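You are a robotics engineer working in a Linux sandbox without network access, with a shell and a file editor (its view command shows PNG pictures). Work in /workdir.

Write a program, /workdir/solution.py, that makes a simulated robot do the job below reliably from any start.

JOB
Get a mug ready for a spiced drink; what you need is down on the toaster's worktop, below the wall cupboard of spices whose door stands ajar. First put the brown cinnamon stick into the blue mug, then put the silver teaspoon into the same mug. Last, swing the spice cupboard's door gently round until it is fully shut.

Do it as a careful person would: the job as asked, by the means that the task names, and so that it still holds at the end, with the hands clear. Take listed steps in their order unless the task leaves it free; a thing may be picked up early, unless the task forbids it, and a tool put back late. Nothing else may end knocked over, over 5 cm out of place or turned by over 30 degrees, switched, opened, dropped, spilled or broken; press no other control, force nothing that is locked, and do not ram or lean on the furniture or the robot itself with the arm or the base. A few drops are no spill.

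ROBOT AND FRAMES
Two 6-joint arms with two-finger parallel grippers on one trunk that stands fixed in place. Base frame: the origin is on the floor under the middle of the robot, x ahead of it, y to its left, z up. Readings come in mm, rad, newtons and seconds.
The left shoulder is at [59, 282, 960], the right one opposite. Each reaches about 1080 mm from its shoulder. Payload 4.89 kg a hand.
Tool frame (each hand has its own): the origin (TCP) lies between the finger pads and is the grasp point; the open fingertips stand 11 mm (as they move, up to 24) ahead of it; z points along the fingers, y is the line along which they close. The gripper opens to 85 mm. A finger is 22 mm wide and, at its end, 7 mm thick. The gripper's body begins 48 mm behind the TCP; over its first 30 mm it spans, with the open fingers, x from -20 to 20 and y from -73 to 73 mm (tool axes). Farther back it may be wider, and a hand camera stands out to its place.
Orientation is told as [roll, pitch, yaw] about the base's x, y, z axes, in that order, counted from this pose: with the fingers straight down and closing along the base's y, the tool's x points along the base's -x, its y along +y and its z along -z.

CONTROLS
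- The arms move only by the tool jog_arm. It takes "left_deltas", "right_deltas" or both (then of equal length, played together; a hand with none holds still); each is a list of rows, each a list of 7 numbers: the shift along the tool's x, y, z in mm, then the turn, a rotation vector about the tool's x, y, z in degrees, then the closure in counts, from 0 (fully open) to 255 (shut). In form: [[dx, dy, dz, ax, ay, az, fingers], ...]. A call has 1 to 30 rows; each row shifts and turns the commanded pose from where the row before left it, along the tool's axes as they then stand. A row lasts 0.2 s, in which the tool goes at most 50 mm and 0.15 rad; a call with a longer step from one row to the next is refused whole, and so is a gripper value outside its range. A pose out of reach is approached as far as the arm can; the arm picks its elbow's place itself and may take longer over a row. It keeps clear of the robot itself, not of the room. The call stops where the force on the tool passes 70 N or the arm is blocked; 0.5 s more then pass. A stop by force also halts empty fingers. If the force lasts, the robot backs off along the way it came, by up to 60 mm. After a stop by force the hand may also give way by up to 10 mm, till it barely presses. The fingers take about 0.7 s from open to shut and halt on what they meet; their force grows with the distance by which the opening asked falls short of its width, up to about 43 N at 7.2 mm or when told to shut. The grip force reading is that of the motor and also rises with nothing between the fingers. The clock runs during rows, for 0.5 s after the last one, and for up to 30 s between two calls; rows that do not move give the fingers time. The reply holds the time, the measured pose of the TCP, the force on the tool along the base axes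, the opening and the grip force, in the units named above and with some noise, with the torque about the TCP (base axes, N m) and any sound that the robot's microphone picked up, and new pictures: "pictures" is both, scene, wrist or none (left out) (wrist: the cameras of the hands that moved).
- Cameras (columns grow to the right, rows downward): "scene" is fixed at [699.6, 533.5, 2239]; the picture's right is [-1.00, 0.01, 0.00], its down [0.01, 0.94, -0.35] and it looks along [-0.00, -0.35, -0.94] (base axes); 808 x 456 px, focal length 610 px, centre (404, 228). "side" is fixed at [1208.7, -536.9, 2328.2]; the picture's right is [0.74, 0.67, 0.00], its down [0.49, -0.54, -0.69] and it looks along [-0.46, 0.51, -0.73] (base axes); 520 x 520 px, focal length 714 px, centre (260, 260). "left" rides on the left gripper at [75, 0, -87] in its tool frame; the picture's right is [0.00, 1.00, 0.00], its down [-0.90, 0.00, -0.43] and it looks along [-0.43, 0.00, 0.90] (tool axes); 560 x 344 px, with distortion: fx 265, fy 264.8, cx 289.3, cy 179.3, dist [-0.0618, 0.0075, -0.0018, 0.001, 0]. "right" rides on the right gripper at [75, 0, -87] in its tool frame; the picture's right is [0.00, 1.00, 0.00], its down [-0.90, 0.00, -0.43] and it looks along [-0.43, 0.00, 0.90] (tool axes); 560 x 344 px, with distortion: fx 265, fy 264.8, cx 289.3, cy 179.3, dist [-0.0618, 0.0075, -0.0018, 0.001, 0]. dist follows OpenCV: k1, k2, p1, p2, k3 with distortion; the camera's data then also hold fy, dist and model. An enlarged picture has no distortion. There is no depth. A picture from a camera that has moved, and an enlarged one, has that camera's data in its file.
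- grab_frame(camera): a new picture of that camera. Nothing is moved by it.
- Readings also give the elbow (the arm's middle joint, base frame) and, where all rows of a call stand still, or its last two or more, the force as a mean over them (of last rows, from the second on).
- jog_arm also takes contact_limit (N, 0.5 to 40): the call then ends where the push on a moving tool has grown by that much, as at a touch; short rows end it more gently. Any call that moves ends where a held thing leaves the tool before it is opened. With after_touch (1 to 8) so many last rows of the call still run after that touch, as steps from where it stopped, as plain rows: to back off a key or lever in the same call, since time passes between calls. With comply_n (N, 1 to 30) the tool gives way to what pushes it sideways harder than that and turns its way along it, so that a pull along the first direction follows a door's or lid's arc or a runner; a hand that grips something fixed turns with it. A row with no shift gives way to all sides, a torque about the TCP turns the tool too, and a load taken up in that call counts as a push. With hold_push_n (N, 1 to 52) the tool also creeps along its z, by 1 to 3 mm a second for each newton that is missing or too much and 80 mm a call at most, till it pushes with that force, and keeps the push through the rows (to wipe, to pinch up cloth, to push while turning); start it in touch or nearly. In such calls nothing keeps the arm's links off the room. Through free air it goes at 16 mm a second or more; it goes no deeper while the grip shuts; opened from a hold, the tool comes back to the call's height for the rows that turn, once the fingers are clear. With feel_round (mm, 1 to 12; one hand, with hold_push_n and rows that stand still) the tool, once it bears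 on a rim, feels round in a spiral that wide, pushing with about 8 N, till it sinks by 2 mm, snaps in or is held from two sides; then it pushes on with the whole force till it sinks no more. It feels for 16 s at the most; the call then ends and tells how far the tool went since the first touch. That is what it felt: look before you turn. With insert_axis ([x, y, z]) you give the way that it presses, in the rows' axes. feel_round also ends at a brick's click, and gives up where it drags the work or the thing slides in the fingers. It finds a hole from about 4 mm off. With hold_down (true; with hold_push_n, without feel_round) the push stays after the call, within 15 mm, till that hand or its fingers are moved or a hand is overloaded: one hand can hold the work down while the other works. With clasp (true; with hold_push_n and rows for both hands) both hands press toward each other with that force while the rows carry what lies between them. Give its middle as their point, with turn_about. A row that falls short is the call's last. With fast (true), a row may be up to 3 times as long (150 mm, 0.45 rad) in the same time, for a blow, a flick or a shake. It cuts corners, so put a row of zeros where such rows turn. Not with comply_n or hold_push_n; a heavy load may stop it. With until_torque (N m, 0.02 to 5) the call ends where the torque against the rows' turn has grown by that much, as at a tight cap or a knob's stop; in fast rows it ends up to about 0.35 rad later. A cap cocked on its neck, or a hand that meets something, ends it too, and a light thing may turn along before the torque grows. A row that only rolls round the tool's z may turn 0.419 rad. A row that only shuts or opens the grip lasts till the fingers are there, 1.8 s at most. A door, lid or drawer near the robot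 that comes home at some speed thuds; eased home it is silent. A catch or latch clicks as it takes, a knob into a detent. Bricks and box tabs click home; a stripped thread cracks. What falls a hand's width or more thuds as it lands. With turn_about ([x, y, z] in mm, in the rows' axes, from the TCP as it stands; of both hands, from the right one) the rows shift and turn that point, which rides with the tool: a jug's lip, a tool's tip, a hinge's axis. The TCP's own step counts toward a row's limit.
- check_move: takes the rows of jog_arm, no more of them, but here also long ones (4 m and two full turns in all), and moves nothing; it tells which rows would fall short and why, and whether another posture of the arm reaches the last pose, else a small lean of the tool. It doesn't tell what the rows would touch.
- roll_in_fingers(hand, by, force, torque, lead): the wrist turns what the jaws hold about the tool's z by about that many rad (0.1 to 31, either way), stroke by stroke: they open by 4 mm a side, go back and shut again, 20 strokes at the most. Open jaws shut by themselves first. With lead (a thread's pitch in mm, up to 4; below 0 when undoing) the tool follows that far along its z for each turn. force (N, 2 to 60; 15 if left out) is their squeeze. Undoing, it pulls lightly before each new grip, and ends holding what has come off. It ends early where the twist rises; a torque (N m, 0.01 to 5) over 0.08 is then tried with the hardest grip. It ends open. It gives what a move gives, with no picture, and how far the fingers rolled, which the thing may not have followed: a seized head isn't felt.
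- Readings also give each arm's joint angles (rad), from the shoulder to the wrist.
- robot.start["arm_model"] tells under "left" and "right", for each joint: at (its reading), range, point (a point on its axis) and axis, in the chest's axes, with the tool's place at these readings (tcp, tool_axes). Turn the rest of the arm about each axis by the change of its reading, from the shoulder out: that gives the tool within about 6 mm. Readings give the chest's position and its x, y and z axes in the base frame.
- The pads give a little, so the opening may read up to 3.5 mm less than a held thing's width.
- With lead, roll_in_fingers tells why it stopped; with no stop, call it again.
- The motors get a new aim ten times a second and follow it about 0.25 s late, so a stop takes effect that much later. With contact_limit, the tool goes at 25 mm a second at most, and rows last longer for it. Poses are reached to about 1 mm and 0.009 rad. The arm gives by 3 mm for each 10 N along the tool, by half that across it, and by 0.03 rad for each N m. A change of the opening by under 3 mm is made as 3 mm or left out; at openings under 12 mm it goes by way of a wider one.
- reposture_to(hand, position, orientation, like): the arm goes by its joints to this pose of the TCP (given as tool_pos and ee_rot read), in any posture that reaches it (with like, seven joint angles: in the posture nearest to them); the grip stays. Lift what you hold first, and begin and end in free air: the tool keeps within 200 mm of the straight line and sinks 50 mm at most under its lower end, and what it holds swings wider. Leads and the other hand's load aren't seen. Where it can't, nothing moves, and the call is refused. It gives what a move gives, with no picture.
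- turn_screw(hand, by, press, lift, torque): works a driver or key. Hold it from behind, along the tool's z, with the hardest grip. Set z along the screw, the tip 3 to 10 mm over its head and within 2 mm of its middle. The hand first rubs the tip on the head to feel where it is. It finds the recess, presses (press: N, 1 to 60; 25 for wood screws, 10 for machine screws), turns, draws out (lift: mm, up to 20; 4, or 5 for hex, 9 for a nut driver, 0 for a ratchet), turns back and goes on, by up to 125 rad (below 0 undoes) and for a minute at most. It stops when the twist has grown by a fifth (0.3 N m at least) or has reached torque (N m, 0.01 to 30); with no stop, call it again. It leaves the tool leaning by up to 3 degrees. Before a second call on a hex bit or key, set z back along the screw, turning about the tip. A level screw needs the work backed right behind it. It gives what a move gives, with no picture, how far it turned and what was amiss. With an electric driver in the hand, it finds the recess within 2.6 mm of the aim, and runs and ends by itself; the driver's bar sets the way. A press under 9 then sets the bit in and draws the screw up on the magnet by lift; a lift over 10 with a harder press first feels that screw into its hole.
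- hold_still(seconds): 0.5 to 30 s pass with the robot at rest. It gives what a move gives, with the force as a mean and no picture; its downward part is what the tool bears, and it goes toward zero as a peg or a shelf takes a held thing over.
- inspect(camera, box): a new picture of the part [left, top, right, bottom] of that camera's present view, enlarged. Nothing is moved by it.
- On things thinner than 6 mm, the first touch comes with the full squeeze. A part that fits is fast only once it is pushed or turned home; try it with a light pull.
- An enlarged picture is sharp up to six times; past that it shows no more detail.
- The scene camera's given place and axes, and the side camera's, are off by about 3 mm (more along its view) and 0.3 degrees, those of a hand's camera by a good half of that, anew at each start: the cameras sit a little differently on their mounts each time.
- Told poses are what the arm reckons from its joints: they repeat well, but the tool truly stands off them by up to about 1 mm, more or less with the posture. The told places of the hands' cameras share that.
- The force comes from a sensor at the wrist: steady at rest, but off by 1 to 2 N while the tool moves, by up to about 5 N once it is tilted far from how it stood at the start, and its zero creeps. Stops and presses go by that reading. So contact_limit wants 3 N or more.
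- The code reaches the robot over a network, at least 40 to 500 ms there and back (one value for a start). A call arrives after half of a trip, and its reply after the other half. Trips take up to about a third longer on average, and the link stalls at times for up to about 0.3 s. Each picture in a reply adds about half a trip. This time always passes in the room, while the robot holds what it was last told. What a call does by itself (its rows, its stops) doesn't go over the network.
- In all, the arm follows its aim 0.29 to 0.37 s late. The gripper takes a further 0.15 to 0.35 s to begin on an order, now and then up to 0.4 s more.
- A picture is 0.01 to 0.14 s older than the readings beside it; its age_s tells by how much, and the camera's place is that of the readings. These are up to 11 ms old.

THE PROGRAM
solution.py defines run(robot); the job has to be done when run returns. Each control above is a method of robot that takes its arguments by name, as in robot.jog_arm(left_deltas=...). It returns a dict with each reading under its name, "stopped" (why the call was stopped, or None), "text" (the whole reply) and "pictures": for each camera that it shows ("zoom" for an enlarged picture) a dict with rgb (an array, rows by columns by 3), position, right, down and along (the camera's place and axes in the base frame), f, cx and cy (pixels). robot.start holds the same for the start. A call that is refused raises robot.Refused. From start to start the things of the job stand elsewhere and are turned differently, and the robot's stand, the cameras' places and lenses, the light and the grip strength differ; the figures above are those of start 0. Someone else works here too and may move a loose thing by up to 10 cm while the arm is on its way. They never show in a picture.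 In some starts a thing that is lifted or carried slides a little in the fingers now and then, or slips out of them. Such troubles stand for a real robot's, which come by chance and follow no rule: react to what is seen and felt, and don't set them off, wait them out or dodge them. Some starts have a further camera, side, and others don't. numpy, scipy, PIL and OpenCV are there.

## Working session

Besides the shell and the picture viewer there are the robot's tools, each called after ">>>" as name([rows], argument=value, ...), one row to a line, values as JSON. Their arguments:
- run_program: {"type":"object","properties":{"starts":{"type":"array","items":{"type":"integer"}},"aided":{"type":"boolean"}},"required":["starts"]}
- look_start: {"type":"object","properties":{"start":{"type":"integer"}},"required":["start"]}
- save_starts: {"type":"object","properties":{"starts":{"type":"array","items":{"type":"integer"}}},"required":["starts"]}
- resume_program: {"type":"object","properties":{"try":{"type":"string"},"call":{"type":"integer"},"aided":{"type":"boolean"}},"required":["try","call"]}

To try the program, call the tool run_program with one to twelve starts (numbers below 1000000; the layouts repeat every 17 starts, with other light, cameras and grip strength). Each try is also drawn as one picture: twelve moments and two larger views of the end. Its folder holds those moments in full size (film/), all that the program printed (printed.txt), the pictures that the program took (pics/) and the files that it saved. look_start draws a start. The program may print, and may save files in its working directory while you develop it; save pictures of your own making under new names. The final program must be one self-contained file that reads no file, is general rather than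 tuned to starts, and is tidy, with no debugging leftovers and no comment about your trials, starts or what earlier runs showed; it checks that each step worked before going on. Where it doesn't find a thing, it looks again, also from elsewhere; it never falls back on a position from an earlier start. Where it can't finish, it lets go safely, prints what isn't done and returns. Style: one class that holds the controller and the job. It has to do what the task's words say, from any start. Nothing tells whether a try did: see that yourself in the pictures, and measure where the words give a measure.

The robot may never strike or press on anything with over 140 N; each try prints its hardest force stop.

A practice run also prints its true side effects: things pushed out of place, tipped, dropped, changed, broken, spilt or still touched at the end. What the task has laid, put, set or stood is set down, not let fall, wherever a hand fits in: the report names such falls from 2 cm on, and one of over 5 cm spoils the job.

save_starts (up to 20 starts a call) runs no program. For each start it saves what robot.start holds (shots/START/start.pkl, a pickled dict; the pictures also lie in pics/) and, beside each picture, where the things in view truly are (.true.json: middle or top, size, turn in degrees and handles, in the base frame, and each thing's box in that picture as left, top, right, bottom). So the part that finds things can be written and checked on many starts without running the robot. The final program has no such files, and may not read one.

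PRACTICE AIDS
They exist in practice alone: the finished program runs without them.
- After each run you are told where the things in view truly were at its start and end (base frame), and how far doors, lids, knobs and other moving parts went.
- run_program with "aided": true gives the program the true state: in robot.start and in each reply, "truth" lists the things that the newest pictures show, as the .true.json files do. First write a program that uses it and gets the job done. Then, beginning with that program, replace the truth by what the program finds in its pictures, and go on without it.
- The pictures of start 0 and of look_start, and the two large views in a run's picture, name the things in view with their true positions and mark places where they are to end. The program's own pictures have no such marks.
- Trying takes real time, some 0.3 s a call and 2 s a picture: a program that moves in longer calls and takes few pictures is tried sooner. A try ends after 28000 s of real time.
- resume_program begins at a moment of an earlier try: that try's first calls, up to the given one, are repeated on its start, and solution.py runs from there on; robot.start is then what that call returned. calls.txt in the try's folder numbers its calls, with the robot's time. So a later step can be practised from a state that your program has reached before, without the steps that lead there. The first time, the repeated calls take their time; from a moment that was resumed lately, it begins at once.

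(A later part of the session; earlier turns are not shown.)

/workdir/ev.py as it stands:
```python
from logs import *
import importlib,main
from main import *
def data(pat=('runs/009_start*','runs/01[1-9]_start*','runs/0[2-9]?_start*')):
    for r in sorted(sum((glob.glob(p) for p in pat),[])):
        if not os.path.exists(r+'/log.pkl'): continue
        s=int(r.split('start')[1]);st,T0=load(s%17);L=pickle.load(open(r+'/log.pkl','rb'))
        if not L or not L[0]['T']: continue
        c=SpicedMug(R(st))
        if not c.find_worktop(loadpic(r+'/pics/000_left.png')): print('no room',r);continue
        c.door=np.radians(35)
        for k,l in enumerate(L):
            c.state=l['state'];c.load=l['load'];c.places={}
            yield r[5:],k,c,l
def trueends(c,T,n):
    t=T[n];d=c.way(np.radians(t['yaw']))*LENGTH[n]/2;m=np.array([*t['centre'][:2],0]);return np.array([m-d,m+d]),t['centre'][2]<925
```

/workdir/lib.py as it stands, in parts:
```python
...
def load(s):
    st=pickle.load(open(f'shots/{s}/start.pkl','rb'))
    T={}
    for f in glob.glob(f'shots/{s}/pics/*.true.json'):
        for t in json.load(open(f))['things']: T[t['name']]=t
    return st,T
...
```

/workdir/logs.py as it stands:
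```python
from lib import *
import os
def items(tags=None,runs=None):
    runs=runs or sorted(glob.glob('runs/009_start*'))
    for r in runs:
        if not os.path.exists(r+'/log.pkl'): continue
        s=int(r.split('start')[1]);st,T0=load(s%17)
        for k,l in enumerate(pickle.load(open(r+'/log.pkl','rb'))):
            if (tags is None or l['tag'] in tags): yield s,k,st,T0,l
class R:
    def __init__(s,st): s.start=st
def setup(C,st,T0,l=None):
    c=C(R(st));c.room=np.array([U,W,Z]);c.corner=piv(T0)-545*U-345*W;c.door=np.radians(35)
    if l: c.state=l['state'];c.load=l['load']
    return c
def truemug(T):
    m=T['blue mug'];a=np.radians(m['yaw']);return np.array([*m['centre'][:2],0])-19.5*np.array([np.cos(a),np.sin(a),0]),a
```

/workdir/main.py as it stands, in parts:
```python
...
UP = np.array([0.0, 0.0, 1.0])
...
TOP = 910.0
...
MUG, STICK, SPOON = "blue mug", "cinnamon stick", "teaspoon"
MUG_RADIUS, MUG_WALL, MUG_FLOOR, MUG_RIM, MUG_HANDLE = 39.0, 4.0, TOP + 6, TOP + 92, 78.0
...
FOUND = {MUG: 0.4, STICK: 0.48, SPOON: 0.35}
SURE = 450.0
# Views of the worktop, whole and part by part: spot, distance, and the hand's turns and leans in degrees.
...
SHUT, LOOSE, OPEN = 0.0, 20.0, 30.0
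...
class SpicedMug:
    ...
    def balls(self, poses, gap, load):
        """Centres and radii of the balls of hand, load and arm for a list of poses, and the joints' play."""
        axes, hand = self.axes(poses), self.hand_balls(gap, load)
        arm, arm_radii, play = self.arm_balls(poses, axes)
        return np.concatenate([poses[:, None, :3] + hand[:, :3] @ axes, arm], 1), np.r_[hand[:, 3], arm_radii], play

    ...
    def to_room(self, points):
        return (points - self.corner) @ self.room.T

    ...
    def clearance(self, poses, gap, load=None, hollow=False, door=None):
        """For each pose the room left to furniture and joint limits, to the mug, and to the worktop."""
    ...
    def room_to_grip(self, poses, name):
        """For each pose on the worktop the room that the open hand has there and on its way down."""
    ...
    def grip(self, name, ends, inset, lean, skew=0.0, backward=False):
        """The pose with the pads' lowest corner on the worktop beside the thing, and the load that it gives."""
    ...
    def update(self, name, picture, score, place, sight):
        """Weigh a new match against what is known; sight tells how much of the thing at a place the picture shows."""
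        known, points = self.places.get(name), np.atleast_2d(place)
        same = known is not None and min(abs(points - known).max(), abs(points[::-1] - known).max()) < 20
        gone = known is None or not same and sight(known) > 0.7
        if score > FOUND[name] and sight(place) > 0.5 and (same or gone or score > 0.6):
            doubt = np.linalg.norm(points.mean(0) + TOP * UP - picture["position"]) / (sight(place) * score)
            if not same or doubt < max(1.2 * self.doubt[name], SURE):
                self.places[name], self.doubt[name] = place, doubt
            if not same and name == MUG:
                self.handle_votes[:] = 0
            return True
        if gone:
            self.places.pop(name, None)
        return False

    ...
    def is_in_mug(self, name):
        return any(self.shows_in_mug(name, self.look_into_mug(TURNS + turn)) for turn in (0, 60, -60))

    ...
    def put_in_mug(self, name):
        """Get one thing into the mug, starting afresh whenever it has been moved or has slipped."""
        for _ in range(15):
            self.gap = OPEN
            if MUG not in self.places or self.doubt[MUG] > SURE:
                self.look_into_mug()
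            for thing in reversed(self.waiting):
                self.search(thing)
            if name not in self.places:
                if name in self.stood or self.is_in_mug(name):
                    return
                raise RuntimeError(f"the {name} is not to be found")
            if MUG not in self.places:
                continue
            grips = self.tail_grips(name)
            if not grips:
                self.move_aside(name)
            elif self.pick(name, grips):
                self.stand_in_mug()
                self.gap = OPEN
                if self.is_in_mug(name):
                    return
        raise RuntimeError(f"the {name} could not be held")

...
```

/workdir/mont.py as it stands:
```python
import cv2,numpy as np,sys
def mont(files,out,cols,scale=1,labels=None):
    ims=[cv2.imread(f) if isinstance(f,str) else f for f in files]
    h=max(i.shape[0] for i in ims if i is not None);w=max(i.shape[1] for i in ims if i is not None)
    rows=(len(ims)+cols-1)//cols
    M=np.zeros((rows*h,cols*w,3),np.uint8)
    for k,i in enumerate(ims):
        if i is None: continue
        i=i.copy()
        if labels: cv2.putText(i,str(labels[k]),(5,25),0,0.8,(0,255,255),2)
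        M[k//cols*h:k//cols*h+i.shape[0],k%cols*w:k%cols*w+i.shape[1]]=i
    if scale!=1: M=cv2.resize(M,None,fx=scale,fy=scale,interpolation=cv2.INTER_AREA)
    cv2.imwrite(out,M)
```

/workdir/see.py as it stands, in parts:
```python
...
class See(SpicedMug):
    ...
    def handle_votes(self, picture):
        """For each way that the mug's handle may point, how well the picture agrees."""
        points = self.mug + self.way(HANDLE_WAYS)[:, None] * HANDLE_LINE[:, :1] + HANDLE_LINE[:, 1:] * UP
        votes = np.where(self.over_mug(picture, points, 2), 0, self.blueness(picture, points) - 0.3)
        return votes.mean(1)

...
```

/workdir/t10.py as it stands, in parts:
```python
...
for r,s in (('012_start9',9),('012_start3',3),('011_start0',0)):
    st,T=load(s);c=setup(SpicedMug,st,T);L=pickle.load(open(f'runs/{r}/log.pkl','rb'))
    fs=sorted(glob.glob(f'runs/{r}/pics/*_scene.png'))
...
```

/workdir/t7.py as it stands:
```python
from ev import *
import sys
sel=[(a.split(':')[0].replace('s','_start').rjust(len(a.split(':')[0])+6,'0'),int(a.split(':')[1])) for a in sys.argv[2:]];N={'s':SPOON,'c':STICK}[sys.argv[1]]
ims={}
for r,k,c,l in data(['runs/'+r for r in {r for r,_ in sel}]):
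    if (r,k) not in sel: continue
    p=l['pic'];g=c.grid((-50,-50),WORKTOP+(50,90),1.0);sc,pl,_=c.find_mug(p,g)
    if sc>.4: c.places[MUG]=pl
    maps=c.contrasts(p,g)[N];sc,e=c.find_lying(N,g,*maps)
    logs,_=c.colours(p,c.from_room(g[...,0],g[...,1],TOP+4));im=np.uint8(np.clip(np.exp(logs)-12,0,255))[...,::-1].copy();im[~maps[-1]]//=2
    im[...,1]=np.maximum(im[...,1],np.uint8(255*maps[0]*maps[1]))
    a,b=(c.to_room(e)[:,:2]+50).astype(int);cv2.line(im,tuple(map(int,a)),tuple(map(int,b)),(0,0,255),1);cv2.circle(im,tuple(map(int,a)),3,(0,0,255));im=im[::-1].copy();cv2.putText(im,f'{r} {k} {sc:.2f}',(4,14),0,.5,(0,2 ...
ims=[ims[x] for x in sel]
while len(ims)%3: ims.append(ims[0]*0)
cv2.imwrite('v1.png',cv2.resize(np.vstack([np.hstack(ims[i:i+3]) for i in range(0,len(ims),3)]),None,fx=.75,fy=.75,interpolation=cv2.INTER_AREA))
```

>>> run_program(starts=[3,9,10,12,14,16], aided=true)

```text
start 3: the program ran to its end; ended at 314 s after 109 calls; force stops 0; side effects: none; picture: runs/013_start3/film.png
truly, at the start (base frame, mm): cinnamon stick middle [815.0, 297.0, 914.0], turned 105.0 degrees; tea mug top [716.0, 438.0, 916.0], turned 4.0 degrees; teaspoon middle [912.0, 264.0, 913.0], turned 23.0 degrees; spice cupboard door middle [891.0, 225.0, 1673.0], turned to 35.0 degrees (shut 0.0, open 100.0); blue mug middle [734.0, 440.0, 956.0], turned 4.0 degrees; cooker front right burner knob middle [471.0, 353.0, 818.0], turned to 0.0 degrees (shut 0.0, open 170.0); cooker back right burner knob middle [427.0, 397.0, 818.0], turned to -0.0 degrees (shut 0.0, open 170.0)
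truly, at the end (base frame, mm): cinnamon stick middle [726.0, 440.0, 950.0], turned 179.0 degrees; tea mug top [716.0, 438.0, 916.0], turned 4.0 degrees; teaspoon middle [730.0, 437.0, 974.0], turned -1.0 degrees; spice cupboard door middle [968.0, 361.0, 1673.0], turned to -0.0 degrees (shut 0.0, open 100.0); cumin jar middle [947.0, 482.0, 1365.0], turned -45.0 degrees; oregano jar middle [987.0, 444.0, 1365.0], turned -33.0 degrees; cinnamon jar middle [1039.0, 413.0, 1365.0], turned -45.0 degrees; ginger jar middle [1068.0, 359.0, 1365.0], turned -32.0 degrees; cinnamon jar middle [1081.0, 455.0, 1365.0], turned -19.0 degrees; sage jar middle [995.0, 452.0, 1619.0], turned -44.0 degrees; ginger jar middle [1110.0, 402.0, 1365.0], turned -29.0 degrees; thyme jar middle [1122.0, 336.0, 1365.0], turned -59.0 degrees; stock cubes box middle [1042.0, 397.0, 1617.0], turned -40.0 degrees; stock cubes box middle [1077.0, 432.0, 1617.0], turned -39.0 degrees; thyme jar middle [1163.0, 377.0, 1365.0], turned -67.0 degrees; chilli jar middle [1163.0, 298.0, 1365.0], turned -40.0 degrees
truly, parts that move: spice cupboard door turns from 0 (shut) to 100 (open) degrees: 35 at the start, -0 to 35 on the way, -0 at the end; cooker front right burner knob turns from 0 (shut) to 170 (open) degrees: 0 at the start, 0 to 0 on the way, 0 at the end; cooker back right burner knob turns from 0 (shut) to 170 (open) degrees: -0 at the start, -0 to -0 on the way, -0 at the end; dishwasher program dial turns from 0 (shut) to 240 (open) degrees: 0 at the start, 0 to 0 on the way, 0 at the end; dishwasher power button slides from 0 (shut) to 2 (open) mm: -0 at the start, -0 to -0 on the way, -0 at the end; toaster lever slides from 0 (shut) to 76 (open) mm: -0 at the start, -0 to -0 on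 the way, -0 at the end; dishwasher start button slides from 0 (shut) to 2 (open) mm: -0 at the start, -0 to -0 on the way, -0 at the end; cooker back left burner knob turns from 0 (shut) to 170 (open) degrees: -0 at the start, -0 to -0 on the way, -0 at the end
obs 25 t 313.6 picks 7

start 9: the program ran to its end; ended at 171 s after 55 calls; force stops 0; side effects: none; picture: runs/013_start9/film.png
truly, at the start (base frame, mm): cinnamon stick middle [959.0, 71.0, 914.0], turned 25.0 degrees; tea mug top [824.0, 290.0, 916.0], turned 67.0 degrees; teaspoon middle [715.0, 194.0, 913.0], turned 12.0 degrees; spice cupboard door middle [891.0, 225.0, 1673.0], turned to 35.0 degrees (shut 0.0, open 100.0); cooker front right burner knob middle [471.0, 353.0, 818.0], turned to 0.0 degrees (shut 0.0, open 170.0); blue mug middle [832.0, 307.0, 956.0], turned 67.0 degrees; cooker back right burner knob middle [427.0, 397.0, 818.0], turned to -0.0 degrees (shut 0.0, open 170.0)
truly, at the end (base frame, mm): cinnamon stick middle [836.0, 285.0, 951.0], turned 157.0 degrees; tea mug top [824.0, 290.0, 916.0], turned 67.0 degrees; teaspoon middle [839.0, 289.0, 974.0], turned 1.0 degrees; spice cupboard door middle [968.0, 361.0, 1673.0], turned to -0.0 degrees (shut 0.0, open 100.0); ginger jar middle [1068.0, 359.0, 1365.0], turned -32.0 degrees; thyme jar middle [1122.0, 336.0, 1365.0], turned -59.0 degrees; stock cubes box middle [1042.0, 397.0, 1617.0], turned -40.0 degrees; chilli jar middle [1163.0, 298.0, 1365.0], turned -40.0 degrees; toaster lever middle [1018.0, 404.0, 1036.0], slid to -0.0 (shut 0.0, open 76.0); blue mug middle [832.0, 307.0, 956.0], turned 67.0 degrees; soy sauce bottle middle [1114.0, 360.0, 1664.0], turned -62.0 degrees
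truly, parts that move: spice cupboard door turns from 0 (shut) to 100 (open) degrees: 35 at the start, -0 to 35 on the way, -0 at the end; cooker front right burner knob turns from 0 (shut) to 170 (open) degrees: 0 at the start, 0 to 0 on the way, 0 at the end; cooker back right burner knob turns from 0 (shut) to 170 (open) degrees: -0 at the start, -0 to -0 on the way, -0 at the end; toaster lever slides from 0 (shut) to 76 (open) mm: -0 at the start, -0 to -0 on the way, -0 at the end; dishwasher program dial turns from 0 (shut) to 240 (open) degrees: 0 at the start, 0 to 0 on the way, 0 at the end; dishwasher power button slides from 0 (shut) to 2 (open) mm: -0 at the start, -0 to -0 on the way, -0 at the end; dishwasher start button slides from 0 (shut) to 2 (open) mm: -0 at the start, -0 to -0 on the way, -0 at the end; cooker front left burner knob turns from 0 (shut) to 170 (open) degrees: 0 at the start, 0 to 0 on the way, 0 at the end
obs 12 t 171.2 picks 3

start 10: the program ran to its end; ended at 197 s after 65 calls; force stops 0; side effects: none; picture: runs/013_start10/film.png
truly, at the start (base frame, mm): cinnamon stick middle [675.0, 231.0, 914.0], turned 65.0 degrees; teaspoon middle [878.0, 227.0, 913.0], turned 27.0 degrees; spice cupboard door middle [855.0, 260.0, 1673.0], turned to 35.0 degrees (shut 0.0, open 100.0); blue mug middle [664.0, 336.0, 956.0], turned -129.0 degrees; cooker front right burner knob middle [435.0, 389.0, 818.0], turned to 0.0 degrees (shut 0.0, open 170.0)
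truly, at the end (base frame, mm): cinnamon stick middle [685.0, 339.0, 952.0], turned 141.0 degrees; teaspoon middle [690.0, 348.0, 974.0], turned -13.0 degrees; spice cupboard door middle [933.0, 397.0, 1673.0], turned to -0.0 degrees (shut 0.0, open 100.0); toaster lever middle [982.0, 439.0, 1036.0], slid to -0.0 (shut 0.0, open 76.0); blue mug middle [664.0, 336.0, 956.0], turned -129.0 degrees
truly, parts that move: spice cupboard door turns from 0 (shut) to 100 (open) degrees: 35 at the start, -0 to 35 on the way, -0 at the end; cooker front right burner knob turns from 0 (shut) to 170 (open) degrees: 0 at the start, 0 to 0 on the way, 0 at the end; dishwasher program dial turns from 0 (shut) to 240 (open) degrees: 0 at the start, 0 to 0 on the way, 0 at the end; dishwasher power button slides from 0 (shut) to 2 (open) mm: -0 at the start, -0 to -0 on the way, -0 at the end; toaster lever slides from 0 (shut) to 76 (open) mm: -0 at the start, -0 to -0 on the way, -0 at the end; cooker back right burner knob turns from 0 (shut) to 170 (open) degrees: -0 at the start, -0 to -0 on the way, -0 at the end; cooker back left burner knob turns from 0 (shut) to 170 (open) degrees: -0 at the start, -0 to -0 on the way, -0 at the end; dishwasher start button slides from 0 (shut) to 2 (open) mm: -0 at the start, -0 to -0 on the way, -0 at the end
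obs 12 t 197.1 picks 3

start 12: the program ran to its end; ended at 160 s after 50 calls; force stops 0; side effects: none; picture: runs/013_start12/film.png
truly, at the start (base frame, mm): cinnamon stick middle [579.0, 295.0, 914.0], turned -34.0 degrees; tea mug top [713.0, 349.0, 916.0], turned -42.0 degrees; teaspoon middle [833.0, 236.0, 913.0], turned 71.0 degrees; spice cupboard door middle [820.0, 295.0, 1673.0], turned to 35.0 degrees (shut 0.0, open 100.0); blue mug middle [727.0, 336.0, 956.0], turned -42.0 degrees; cooker front right burner knob middle [400.0, 424.0, 818.0], turned to 0.0 degrees (shut 0.0, open 170.0)
truly, at the end (base frame, mm): cinnamon stick middle [723.0, 342.0, 952.0], turned -36.0 degrees; tea mug top [713.0, 349.0, 916.0], turned -42.0 degrees; teaspoon middle [832.0, 268.0, 913.0], turned 92.0 degrees; spice cupboard door middle [897.0, 432.0, 1673.0], turned to -0.0 degrees (shut 0.0, open 100.0); turmeric jar middle [834.0, 594.0, 1365.0], turned -68.0 degrees; cumin jar middle [877.0, 553.0, 1365.0], turned -45.0 degrees; oregano jar middle [916.0, 515.0, 1365.0], turned -33.0 degrees; cinnamon jar middle [968.0, 483.0, 1365.0], turned -45.0 degrees; oregano jar middle [958.0, 557.0, 1365.0], turned -27.0 degrees; ginger jar middle [997.0, 430.0, 1365.0], turned -32.0 degrees; cinnamon jar middle [1010.0, 526.0, 1365.0], turned -19.0 degrees; sage jar middle [924.0, 523.0, 1619.0], turned -44.0 degrees; cloves jar middle [896.0, 576.0, 1619.0], turned -47.0 degrees; ginger jar middle [1040.0, 472.0, 1365.0], turned -29.0 degrees; thyme jar middle [1051.0, 406.0, 1365.0], turned -59.0 degrees; stock cubes box middle [971.0, 468.0, 1617.0], turned -40.0 degrees
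truly, parts that move: spice cupboard door turns from 0 (shut) to 100 (open) degrees: 35 at the start, -0 to 35 on the way, -0 at the end; cooker front right burner knob turns from 0 (shut) to 170 (open) degrees: 0 at the start, 0 to 0 on the way, 0 at the end; dishwasher program dial turns from 0 (shut) to 240 (open) degrees: 0 at the start, 0 to 0 on the way, 0 at the end; toaster cancel button slides from 0 (shut) to 2 (open) mm: -0 at the start, -0 to -0 on the way, -0 at the end; toaster browning dial turns from 0 (shut) to 250 (open) degrees: 100 at the start, 100 to 100 on the way, 100 at the end; dishwasher start button slides from 0 (shut) to 2 (open) mm: -0 at the start, -0 to -0 on the way, -0 at the end; cooker back right burner knob turns from 0 (shut) to 170 (open) degrees: -0 at the start, -0 to -0 on the way, -0 at the end; cooker back left burner knob turns from 0 (shut) to 170 (open) degrees: -0 at the start, -0 to -0 on the way, -0 at the end
obs 12 t 160.0 picks 2

start 14: the program ran to its end; ended at 221 s after 69 calls; force stops 0; side effects: none; picture: runs/013_start14/film.png
truly, at the start (base frame, mm): cinnamon stick middle [737.0, 420.0, 914.0], turned -158.0 degrees; tea mug top [676.0, 225.0, 916.0], turned 156.0 degrees; teaspoon middle [844.0, 144.0, 913.0], turned -24.0 degrees; spice cupboard door middle [820.0, 295.0, 1673.0], turned to 35.0 degrees (shut 0.0, open 100.0); blue mug middle [659.0, 232.0, 956.0], turned 156.0 degrees; cooker front right burner knob middle [400.0, 424.0, 818.0], turned to 0.0 degrees (shut 0.0, open 170.0)
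truly, at the end (base frame, mm): cinnamon stick middle [688.0, 224.0, 951.0], turned -3.0 degrees; tea mug top [676.0, 225.0, 916.0], turned 156.0 degrees; teaspoon middle [687.0, 224.0, 973.0], turned -9.0 degrees; spice cupboard door middle [897.0, 432.0, 1673.0], turned to -0.0 degrees (shut 0.0, open 100.0); ginger jar middle [997.0, 430.0, 1365.0], turned -32.0 degrees; thyme jar middle [1051.0, 406.0, 1365.0], turned -59.0 degrees; chilli jar middle [1092.0, 369.0, 1365.0], turned -40.0 degrees; toaster lever middle [947.0, 474.0, 1036.0], slid to -0.0 (shut 0.0, open 76.0)
truly, parts that move: spice cupboard door turns from 0 (shut) to 100 (open) degrees: 35 at the start, -0 to 35 on the way, -0 at the end; cooker front right burner knob turns from 0 (shut) to 170 (open) degrees: 0 at the start, 0 to 0 on the way, 0 at the end; dishwasher program dial turns from 0 (shut) to 240 (open) degrees: 0 at the start, 0 to 0 on the way, 0 at the end; dishwasher start button slides from 0 (shut) to 2 (open) mm: -0 at the start, -0 to -0 on the way, -0 at the end; toaster lever slides from 0 (shut) to 76 (open) mm: -0 at the start, -0 to -0 on the way, -0 at the end; cooker back left burner knob turns from 0 (shut) to 170 (open) degrees: -0 at the start, -0 to -0 on the way, -0 at the end; cooker front left burner knob turns from 0 (shut) to 170 (open) degrees: 0 at the start, 0 to 0 on the way, 0 at the end
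obs 13 t 220.6 picks 3

start 16: the program ran to its end; ended at 211 s after 71 calls; force stops 0; side effects: none; picture: runs/013_start16/film.png
truly, at the start (base frame, mm): cinnamon stick middle [817.0, 195.0, 914.0], turned 160.0 degrees; tea mug top [773.0, 416.0, 916.0], turned -56.0 degrees; teaspoon middle [675.0, 358.0, 913.0], turned -18.0 degrees; spice cupboard door middle [855.0, 260.0, 1673.0], turned to 35.0 degrees (shut 0.0, open 100.0); blue mug middle [783.0, 401.0, 956.0], turned -56.0 degrees; cooker front right burner knob middle [435.0, 389.0, 818.0], turned to 0.0 degrees (shut 0.0, open 170.0)
truly, at the end (base frame, mm): cinnamon stick middle [786.0, 416.0, 951.0], turned -1.0 degrees; tea mug top [773.0, 416.0, 916.0], turned -56.0 degrees; teaspoon middle [789.0, 416.0, 975.0], turned 1.0 degrees; spice cupboard door middle [933.0, 397.0, 1673.0], turned to -0.0 degrees (shut 0.0, open 100.0); turmeric jar middle [870.0, 559.0, 1365.0], turned -68.0 degrees; cumin jar middle [912.0, 517.0, 1365.0], turned -45.0 degrees; oregano jar middle [951.0, 479.0, 1365.0], turned -33.0 degrees; cinnamon jar middle [1003.0, 448.0, 1365.0], turned -45.0 degrees; ginger jar middle [1033.0, 395.0, 1365.0], turned -32.0 degrees; cinnamon jar middle [1046.0, 490.0, 1365.0], turned -19.0 degrees; sage jar middle [960.0, 487.0, 1619.0], turned -44.0 degrees; ginger jar middle [1075.0, 437.0, 1365.0], turned -29.0 degrees; thyme jar middle [1087.0, 371.0, 1365.0], turned -59.0 degrees; stock cubes box middle [1007.0, 432.0, 1617.0], turned -40.0 degrees; ginger jar middle [1115.0, 477.0, 1365.0], turned -39.0 degrees; stock cubes box middle [1042.0, 468.0, 1617.0], turned -39.0 degrees
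truly, parts that move: spice cupboard door turns from 0 (shut) to 100 (open) degrees: 35 at the start, -0 to 35 on the way, -0 at the end; cooker front right burner knob turns from 0 (shut) to 170 (open) degrees: 0 at the start, 0 to 0 on the way, 0 at the end; toaster lever slides from 0 (shut) to 76 (open) mm: -0 at the start, -0 to -0 on the way, -0 at the end; dishwasher program dial turns from 0 (shut) to 240 (open) degrees: 0 at the start, 0 to 0 on the way, 0 at the end; dishwasher power button slides from 0 (shut) to 2 (open) mm: -0 at the start, -0 to -0 on the way, -0 at the end; dishwasher start button slides from 0 (shut) to 2 (open) mm: -0 at the start, -0 to -0 on the way, -0 at the end
obs 14 t 210.8 picks 5
```

```bash
cd /workdir; python rep.py 013; cut -c1-170 runs/013_start12/dev.txt | grep -v touch_down | sed -n '/PICK teas/,/DOOR/p'
```

```text
013_start3 s P:cinn[-75 -34] r21 in:T P:teas[24 15] r33 lay s P:teas[ 83 -20] r37 SLIP@t143look_at in:F in:F in:F P:teas[-142 -45] r12 miss P:teas[-131 -45] r14 miss P:teas[-124 -45] r16 lay SLIP@t211touch_down lay s P:teas[ 80 -20] r50 in:T door:34.8 click door:None | held 23,2
013_start9 P:cinn[-155 -50] r36 in:T P:teas[14 0] r25 miss P:teas[20 0] r26 in:T door:34.8 click door:None | held 2,1
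013_start10 P:cinn[-116 -50] r36 in:T P:teas[27 0] r27 lay s P:teas[ 58 -20] r33 in:T door:36.1 click door:None | held 2,1
013_start12 P:cinn[-41 -50] r23 in:T P:teas[ 73 -20] r13 SLIP@t96look_at in:F in:F in:T door:35.7 click door:None | held 2,1
013_start14 P:cinn[-144 -50] r36 in:T P:teas[-23  0] r35 lay s s s P:teas[ 99 -20] r51 in:T door:34.8 click door:None | held 7,7
013_start16 P:cinn[152 -50] r26 in:T P:teas[-17  0] r39 lay s P:teas[-47 -20] r30 miss P:teas[-60 -30] r11 miss P:teas[-66 -30] r11 in:T door:35.2 click door:None | held 6,4
PICK teaspoon cost 45 [ 73. -20.] room 13
t79 pick 29 [843. 285. 977.] [ 73. -20.] w 30.0 0.0   
  OBS7 pick  | blue 0.11 v0.3   | teas 0.85 v1.0 SEEN e0.0,1.1,0
t82 pick 1 [848. 284. 977.] [ 71. -20.] w 30.0 0.0   
t90 pick 4 [848. 283. 938.] [ 71. -20.] w 11.8 30.6   HELD d [-0. -1.  1.] tilt 1
t93 pick 9 [848. 283. 978.] [ 71. -20.] w 11.8 30.7   HELD d [-1. -2.  1.] tilt 1
PICKED True
   CHANGED teaspoon [833.0, 236.0, 953.0] 72.0 -> [832.0, 268.0, 913.0] 92.0 1
t96 look_at 22 [ 822.  317. 1012.] [ 90. -20.] w 0.0 24.2 row 5 (left hand): the held thing left the tool; the commanded p  
t102 look_at 23 [ 612.  518. 1081.] [68. 11.] w 0.0 25.1   
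t107 look_at 23 [ 667.  382. 1127.] [-36.  25.] w 0.0 25.2   
  OBS8 look_at  | blue 0.91 v1.0 SEEN e2.2 | teas 0.44 v0.4  e-0.3,-1.9,-4
t111 look_at 7 [ 683.  364. 1084.] [-26.  35.] w 30.0 0.1   
  OBS9 look_at  | blue 0.99 v1.0 SEEN e2.4 | teas 0.36 v1.0 SEEN e-146.3,120.6,-137
INMUG teaspoon False [832.0, 268.0, 913.0]
t117 look_at 19 [ 704.  342. 1067.] [54. 35.] w 30.0 0.0   
  OBS10 look_at  | blue 1.01 v1.0 SEEN e1.3 | teas 0.60 v0.8 SEEN e3.0,3.7,1
INMUG teaspoon False [832.0, 268.0, 913.0]
t125 look_at 27 [ 705.  364. 1087.] [-66.  25.] w 30.0 0.0   
  OBS11 look_at  | blue 0.90 v1.0 SEEN e1.8 | teas 0.77 v1.0 SEEN e-0.1,1.1,1
INMUG teaspoon True [832.0, 268.0, 913.0]
DOOR 35.7
```

```bash
cd /workdir && cut -c1-150 runs/013_start3/dev.txt | grep -v -E "touch_down|OBS.*look_at|INMUG" | sed -n '/PICK teas/,/DOOR/p' | head -60
```

```text
PICK teaspoon cost 9 [24. 15.] room 33
t78 pick 17 [930. 272. 975.] [24. 15.] w 30.4 0.0   
  OBS8 pick  | blue 0.08 v0.4   | teas 0.81 v0.9 SEEN e2.0,0.3,-0
t80 pick 1 [929. 272. 976.] [23. 15.] w 30.4 0.1   
t89 pick 4 [929. 272. 939.] [23. 15.] w 11.9 37.9   HELD d [ 2. -0.  2.] tilt 1
t91 pick 9 [929. 272. 979.] [23. 15.] w 11.9 37.9   HELD d [ 2. -1.  2.] tilt 1
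PICKED True
t96 lay_down 15 [822. 262. 975.] [83. 15.] w 11.9 38.0   HELD d [2. 0. 1.] tilt 1
t104 lay_down 4 [822. 263. 941.] [83. 15.] w 29.7 0.0   
t107 lay_down 9 [822. 263. 980.] [83. 15.] w 29.7 0.0   
t112 search 18 [ 670.  240. 1083.] [ 8. 35.] w 29.7 0.0   
  OBS9 search  | blue 0.66 v0.8 SEEN e10.1 | teas 0.71 v1.0 SEEN e1.0,-5.7,-0
t116 look_at 9 [ 764.  260. 1016.] [-13.  35.] w 29.7 0.1   
PICK teaspoon cost 22 [ 83. -20.] room 37
t125 pick 26 [828. 294. 977.] [ 84. -20.] w 29.7 0.1   
  OBS11 pick  | blue 0.07 v0.6   | teas 0.85 v1.0 SEEN e0.2,-1.1,-0
t127 pick 1 [827. 294. 977.] [ 83. -20.] w 29.7 0.0   
t136 pick 4 [827. 294. 939.] [ 83. -20.] w 11.9 37.8   HELD d [-1.  2.  2.] tilt 1
t139 pick 9 [827. 294. 978.] [ 83. -20.] w 11.9 37.6   HELD d [-1.  1.  2.] tilt 1
PICKED True
   CHANGED teaspoon [819.0, 245.0, 952.0] 82.0 -> [768.0, 371.0, 913.0] 38.0 1
t143 look_at 20 [ 751.  388. 1057.] [37. -1.] w 0.0 30.2 row 12 (left hand): the held thing left the tool; the commanded   
t146 look_at 11 [ 702.  440. 1112.] [ 2. 15.] w 0.0 30.6   
t150 look_at 6 [ 715.  440. 1090.] [ 2. 15.] w 30.1 0.0   
t155 look_at 15 [ 717.  439. 1089.] [62. 15.] w 30.1 0.0   
t163 look_at 25 [ 716.  444. 1089.] [-58.  15.] w 30.1 0.1   
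t168 look_at 14 [ 713.  376. 1087.] [-4. 15.] w 30.1 0.2   
PICK teaspoon cost 59 [-142.  -45.] room 12
t176 pick 19 [ 625.  402. 1034.] [-83.  -1.] w 30.1 0.1   
t180 pick 19 [758. 361. 974.] [-142.  -45.] w 30.1 0.1   
  OBS17 pick  | blue 0.48 v0.7 SEEN e1.9 | teas 0.56 v0.9 SEEN e15.0,-0.9,-3
PICKED False
PICK teaspoon cost 80 [-131.  -45.] room 14
t186 pick 7 [767. 368. 976.] [-131.  -45.] w 30.1 0.1   
  OBS18 pick  | blue 0.48 v0.7 SEEN e1.9 | teas 0.48 v1.0 SEEN e29.1,-3.3,4
PICKED False
PICK teaspoon cost 76 [-124.  -45.] room 16
t191 pick 6 [782. 373. 974.] [-124.  -45.] w 30.1 0.2   
  OBS19 pick  | blue 0.47 v0.6 SEEN e2.6 | teas 0.41 v0.9 SEEN e42.9,-3.4,9
t193 pick 1 [782. 374. 975.] [-124.  -45.] w 30.1 0.1   
t202 pick 4 [782. 373. 940.] [-124.  -45.] w 12.2 38.1   HELD d [-23.  -3. -17.] tilt 1
t205 pick 9 [782. 374. 978.] [-124.  -45.] w 11.9 37.6   HELD d [-23.  -3. -16.] tilt 1
PICKED True
t208 lay_down 11 [818. 229. 975.] [-94. -45.] w 11.9 38.1   HELD d [-23.  -3. -17.] tilt 2
   CHANGED teaspoon [814.0, 218.0, 948.0] 78.0 -> [815.0, 218.0, 913.0] 78.0 1
   CHANGED teaspoon [815.0, 218.0, 913.0] 78.0 -> [811.0, 219.0, 913.0] 78.0 1
t215 lay_down 4 [819. 228. 942.] [-95. -45.] w 30.1 0.1   
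t218 lay_down 9 [819. 228. 982.] [-94. -45.] w 30.1 0.1   
t225 search 28 [ 671.  239. 1083.] [ 8. 35.] w 30.1 0.0   
  OBS20 search  | blue 0.66 v0.8 SEEN e10.7 | teas 0.67 v1.0 SEEN e0.5,-5.3,1
t229 look_at 9 [ 755.  235. 1016.] [-15.  35.] w 30.1 0.1   
PICK teaspoon cost 22 [ 80. -20.] room 50
t238 pick 24 [823. 267. 977.] [ 80. -20.] w 30.1 0.2   
  OBS22 pick  | blue 0.07 v0.6   | teas 0.87 v1.0 SEEN e-0.0,-1.6,0
t240 pick 2 [823. 267. 977.] [ 78. -20.] w 30.1 0.1   
t249 pick 4 [823. 267. 939.] [ 78. -21.] w 11.9 38.3   HELD d [-1.  1.  2.] tilt 0
t252 pick 9 [823. 267. 979.] [ 78. -21.] w 11.9 37.5   HELD d [-2.  1.  2.] tilt 0
PICKED True
t258 look_at 20 [ 701.  441. 1113.] [ 2. 15.] w 11.9 37.6   HELD d [-1. -0.  2.] tilt 0
t262 come_over_mug 11 [ 737.  442. 1145.] [ 2. 49.] w 11.9 37.8   HELD d [-1.  0.  2.] tilt -0
```

```bash
cd /workdir && cat > tiles.py <<'E'
from lib import *
import sys
ims=[]
for a in sys.argv[1:]:
    r,k=a.split(':');r=r.replace('s','_start').rjust(len(r)+6,'0')
    l=pickle.load(open(f'runs/{r}/log.pkl','rb'))[int(k)];im=l['pic']['rgb'][...,::-1].copy();cv2.putText(im,a,(4,14),0,.5,(0,255,255));ims.append(im)
while len(ims)%3: ims.append(ims[0]*0)
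cv2.imwrite('v2.png',cv2.resize(np.vstack([np.hstack(ims[i:i+3]) for i in range(0,len(ims),3)]),None,fx=.8,fy=.8,interpolation=cv2.INTER_AREA))
E
python tiles.py 13s12:11 13s3:17 13s3:19; python t7.py s 13s3:17 13s3:18 13s3:19; grep -E "OBS.* pick|PICK " runs/013_start16/dev.txt runs/013_start9/dev.txt | cut -d: -f2 | cut -c1-120
```

```text
PICK cinnamon stick cost 49 [152. -50.] room 26
  OBS3 pick  | blue 0.16 v0.4   | cinn 0.91 v1.0 SEEN e1.1,-0.8,-0 | teas 0.28 v0.0  
PICK teaspoon cost 6 [-17.   0.] room 39
  OBS6 pick  | blue 0.12 v0.4   | teas 0.67 v1.0 SEEN e2.6,-0.6,1
PICK teaspoon cost 17 [-47. -20.] room 30
  OBS9 pick  | blue 0.26 v0.3   | teas 0.62 v0.9 SEEN e7.7,-0.3,-0
PICK teaspoon cost 47 [-60. -30.] room 11
  OBS10 pick  | blue 0.61 v0.4  e3.7 | teas 0.77 v1.0 SEEN e3.0,1.0,1
PICK teaspoon cost 60 [-66. -30.] room 11
  OBS11 pick  | blue 0.62 v0.5  e4.1 | teas 0.76 v1.0 SEEN e2.7,0.7,2
PICK cinnamon stick cost 36 [-155.  -50.] room 36
  OBS4 pick  | blue 0.07 v0.4   | cinn 0.95 v1.0 SEEN e-1.2,-0.6,0 | teas 0.17 v0.0  
PICK teaspoon cost 29 [14.  0.] room 25
  OBS8 pick  | blue 0.10 v0.4   | teas 0.62 v0.8 SEEN e-2.0,0.7,0
PICK teaspoon cost 38 [20.  0.] room 26
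  OBS9 pick  | blue 0.30 v0.3  e55.6 | teas 0.71 v0.9 SEEN e-1.3,0.0,-0
```

View /workdir/v2.png

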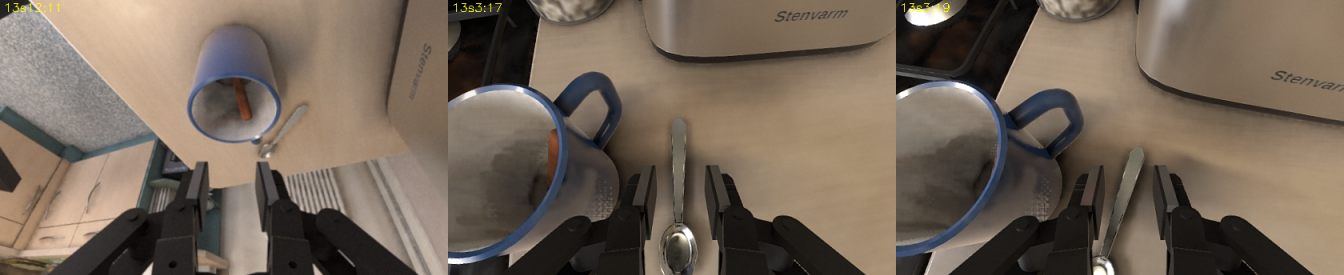

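View /workdir/v1.png

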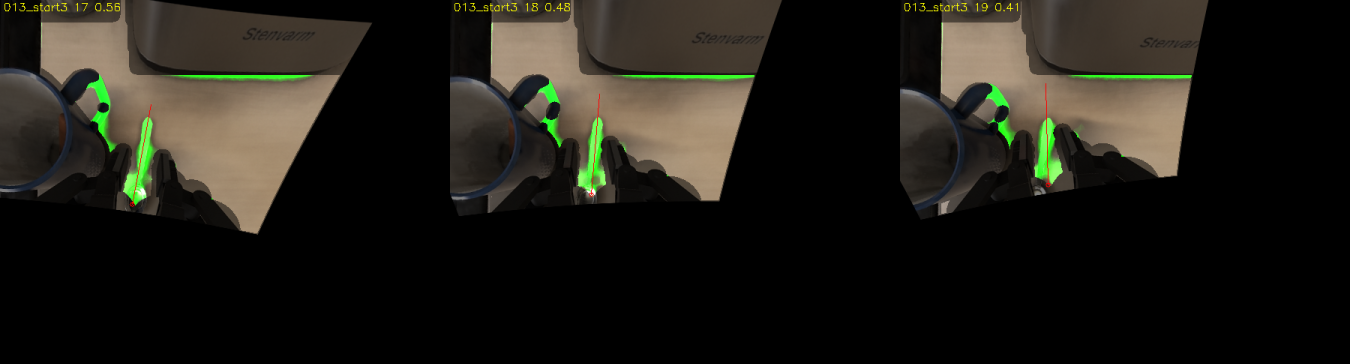

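```bash
cd /workdir && python - <<'E'
s=open('main.py').read()
def rep(a,b):
    global s
    assert a in s,a
    s=s.replace(a,b)
rep("SURE = 450.0","SURE = 350.0")
rep("abs(points[::-1] - known).max()) < 20","abs(points[::-1] - known).max()) < 35")
rep("""            doubt = np.linalg.norm(points.mean(0) + TOP * UP - picture["position"]) / (sight(place) * score)
""","""            distance = np.linalg.norm(points.mean(0) + MUG_RIM * UP - picture["position"])
            doubt = max(distance, 220) / sight(place) / min(score / 0.7, 1) ** 2
""")
rep("""                self.gap = OPEN
                if self.is_in_mug(name):
""","""                self.gap = OPEN
                if name in self.stood and self.is_in_mug(name):
""")
open('main.py','w').write(s)
E
cut -c1-140 runs/013_start16/dev.txt | sed -n '/lay_down/,/PICKED True/p' | grep -v touch_down;  cut -c1-140 runs/013_start9/dev.txt | grep -B12 -A3 "PICK teaspoon cost 29" | grep -E "OBS|PICK"
cat > t14.py <<'E'
from ev import *
for r,k,c,l in data(['runs/013_start16']):
    if k!=9: continue
    c.places[MUG],a=truemug(l['T']);c.handle_votes[int(round(np.degrees(a)%360/4))%90]=1;c.places[SPOON]=trueends(c,l['T'],SPOON)[0];c.load=None
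    print(c.to_room(c.places[SPOON]),c.to_room(c.places[MUG]))
    for lean in(0,-10,-20,-30):
        p,_=c.grip(SPOON,c.places[SPOON],16,np.radians(lean));print(lean,c.clearance(p,30).round(),c.balls(p[None],30,None)[2].round(),c.room_to_grip(p[None],SPOON))
E
python t14.py
```

```text
t95 lay_down 10 [625. 331. 974.] [-47.   0.] w 12.0 24.5   HELD d [4. 1. 1.] tilt 1
t104 lay_down 4 [625. 331. 938.] [-47.  -0.] w 30.0 0.0   
t106 lay_down 9 [625. 331. 978.] [-47.  -0.] w 30.0 0.1   
t111 search 17 [ 630.  264. 1082.] [10. 35.] w 30.0 0.0   
  OBS7 search  | blue 0.72 v1.0 SEEN e4.6 | teas 0.52 v0.9 SEEN e6.3,2.2,-2
t115 look_at 9 [ 594.  332. 1059.] [-10.  15.] w 30.0 0.1   
  OBS8 look_at  | blue 0.10 v1.0   | teas 0.64 v1.0 SEEN e2.5,0.7,-0
PICK teaspoon cost 17 [-47. -20.] room 30
   CHANGED teaspoon [628.0, 328.0, 913.0] -47.0 -> [664.0, 409.0, 913.0] -60.0 1
t122 pick 15 [663. 291. 976.] [-47. -20.] w 30.0 0.1   
  OBS9 pick  | blue 0.26 v0.3   | teas 0.62 v0.9 SEEN e7.7,-0.3,-0
PICKED False
PICK teaspoon cost 47 [-60. -30.] room 11
t128 pick 8 [695. 355. 977.] [-60. -30.] w 30.0 0.1   
  OBS10 pick  | blue 0.61 v0.4  e3.7 | teas 0.77 v1.0 SEEN e3.0,1.0,1
PICKED False
PICK teaspoon cost 60 [-66. -30.] room 11
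t133 pick 5 [694. 361. 977.] [-66. -30.] w 30.0 0.1   
  OBS11 pick  | blue 0.62 v0.5  e4.1 | teas 0.76 v1.0 SEEN e2.7,0.7,2
t135 pick 1 [695. 360. 977.] [-65. -30.] w 30.0 0.1   
t144 pick 4 [694. 361. 938.] [-65. -30.] w 12.0 25.0   HELD d [ 2. -2.  2.] tilt 1
t147 pick 9 [694. 361. 978.] [-65. -30.] w 12.0 24.8   HELD d [ 2. -2.  2.] tilt 1
PICKED True
  OBS5 look_at  | blue 0.83 v0.9 SEEN e4.3 | teas 0.34 v0.6  e-6.4,2.0,2
  OBS6 look_at  | blue 0.99 v1.0 SEEN e2.4 | cinn 0.20 v0.0   | teas 0.28 v0.5  
  OBS7 look_at  | blue 0.49 v0.4  e5.7 | teas 0.43 v0.9 SEEN e-1.8,2.8,2
PICK teaspoon cost 29 [14.  0.] room 25
  OBS8 pick  | blue 0.10 v0.4   | teas 0.62 v0.8 SEEN e-2.0,0.7,0
[[ 19.35120572 190.00581556   0.        ]
 [149.86617999 155.49724431   0.        ]] [154.99690651 255.19469455   0.        ]
0 [ 62. -13.  -0.] [140.] [-9.05251549]
-10 [ 62. -12.   1.] [122.] [-8.34448913]
-20 [61. -7.  1.] [105.] [-2.69531285]
-30 [58.  2.  2.] [90.] [6.19284655]
```

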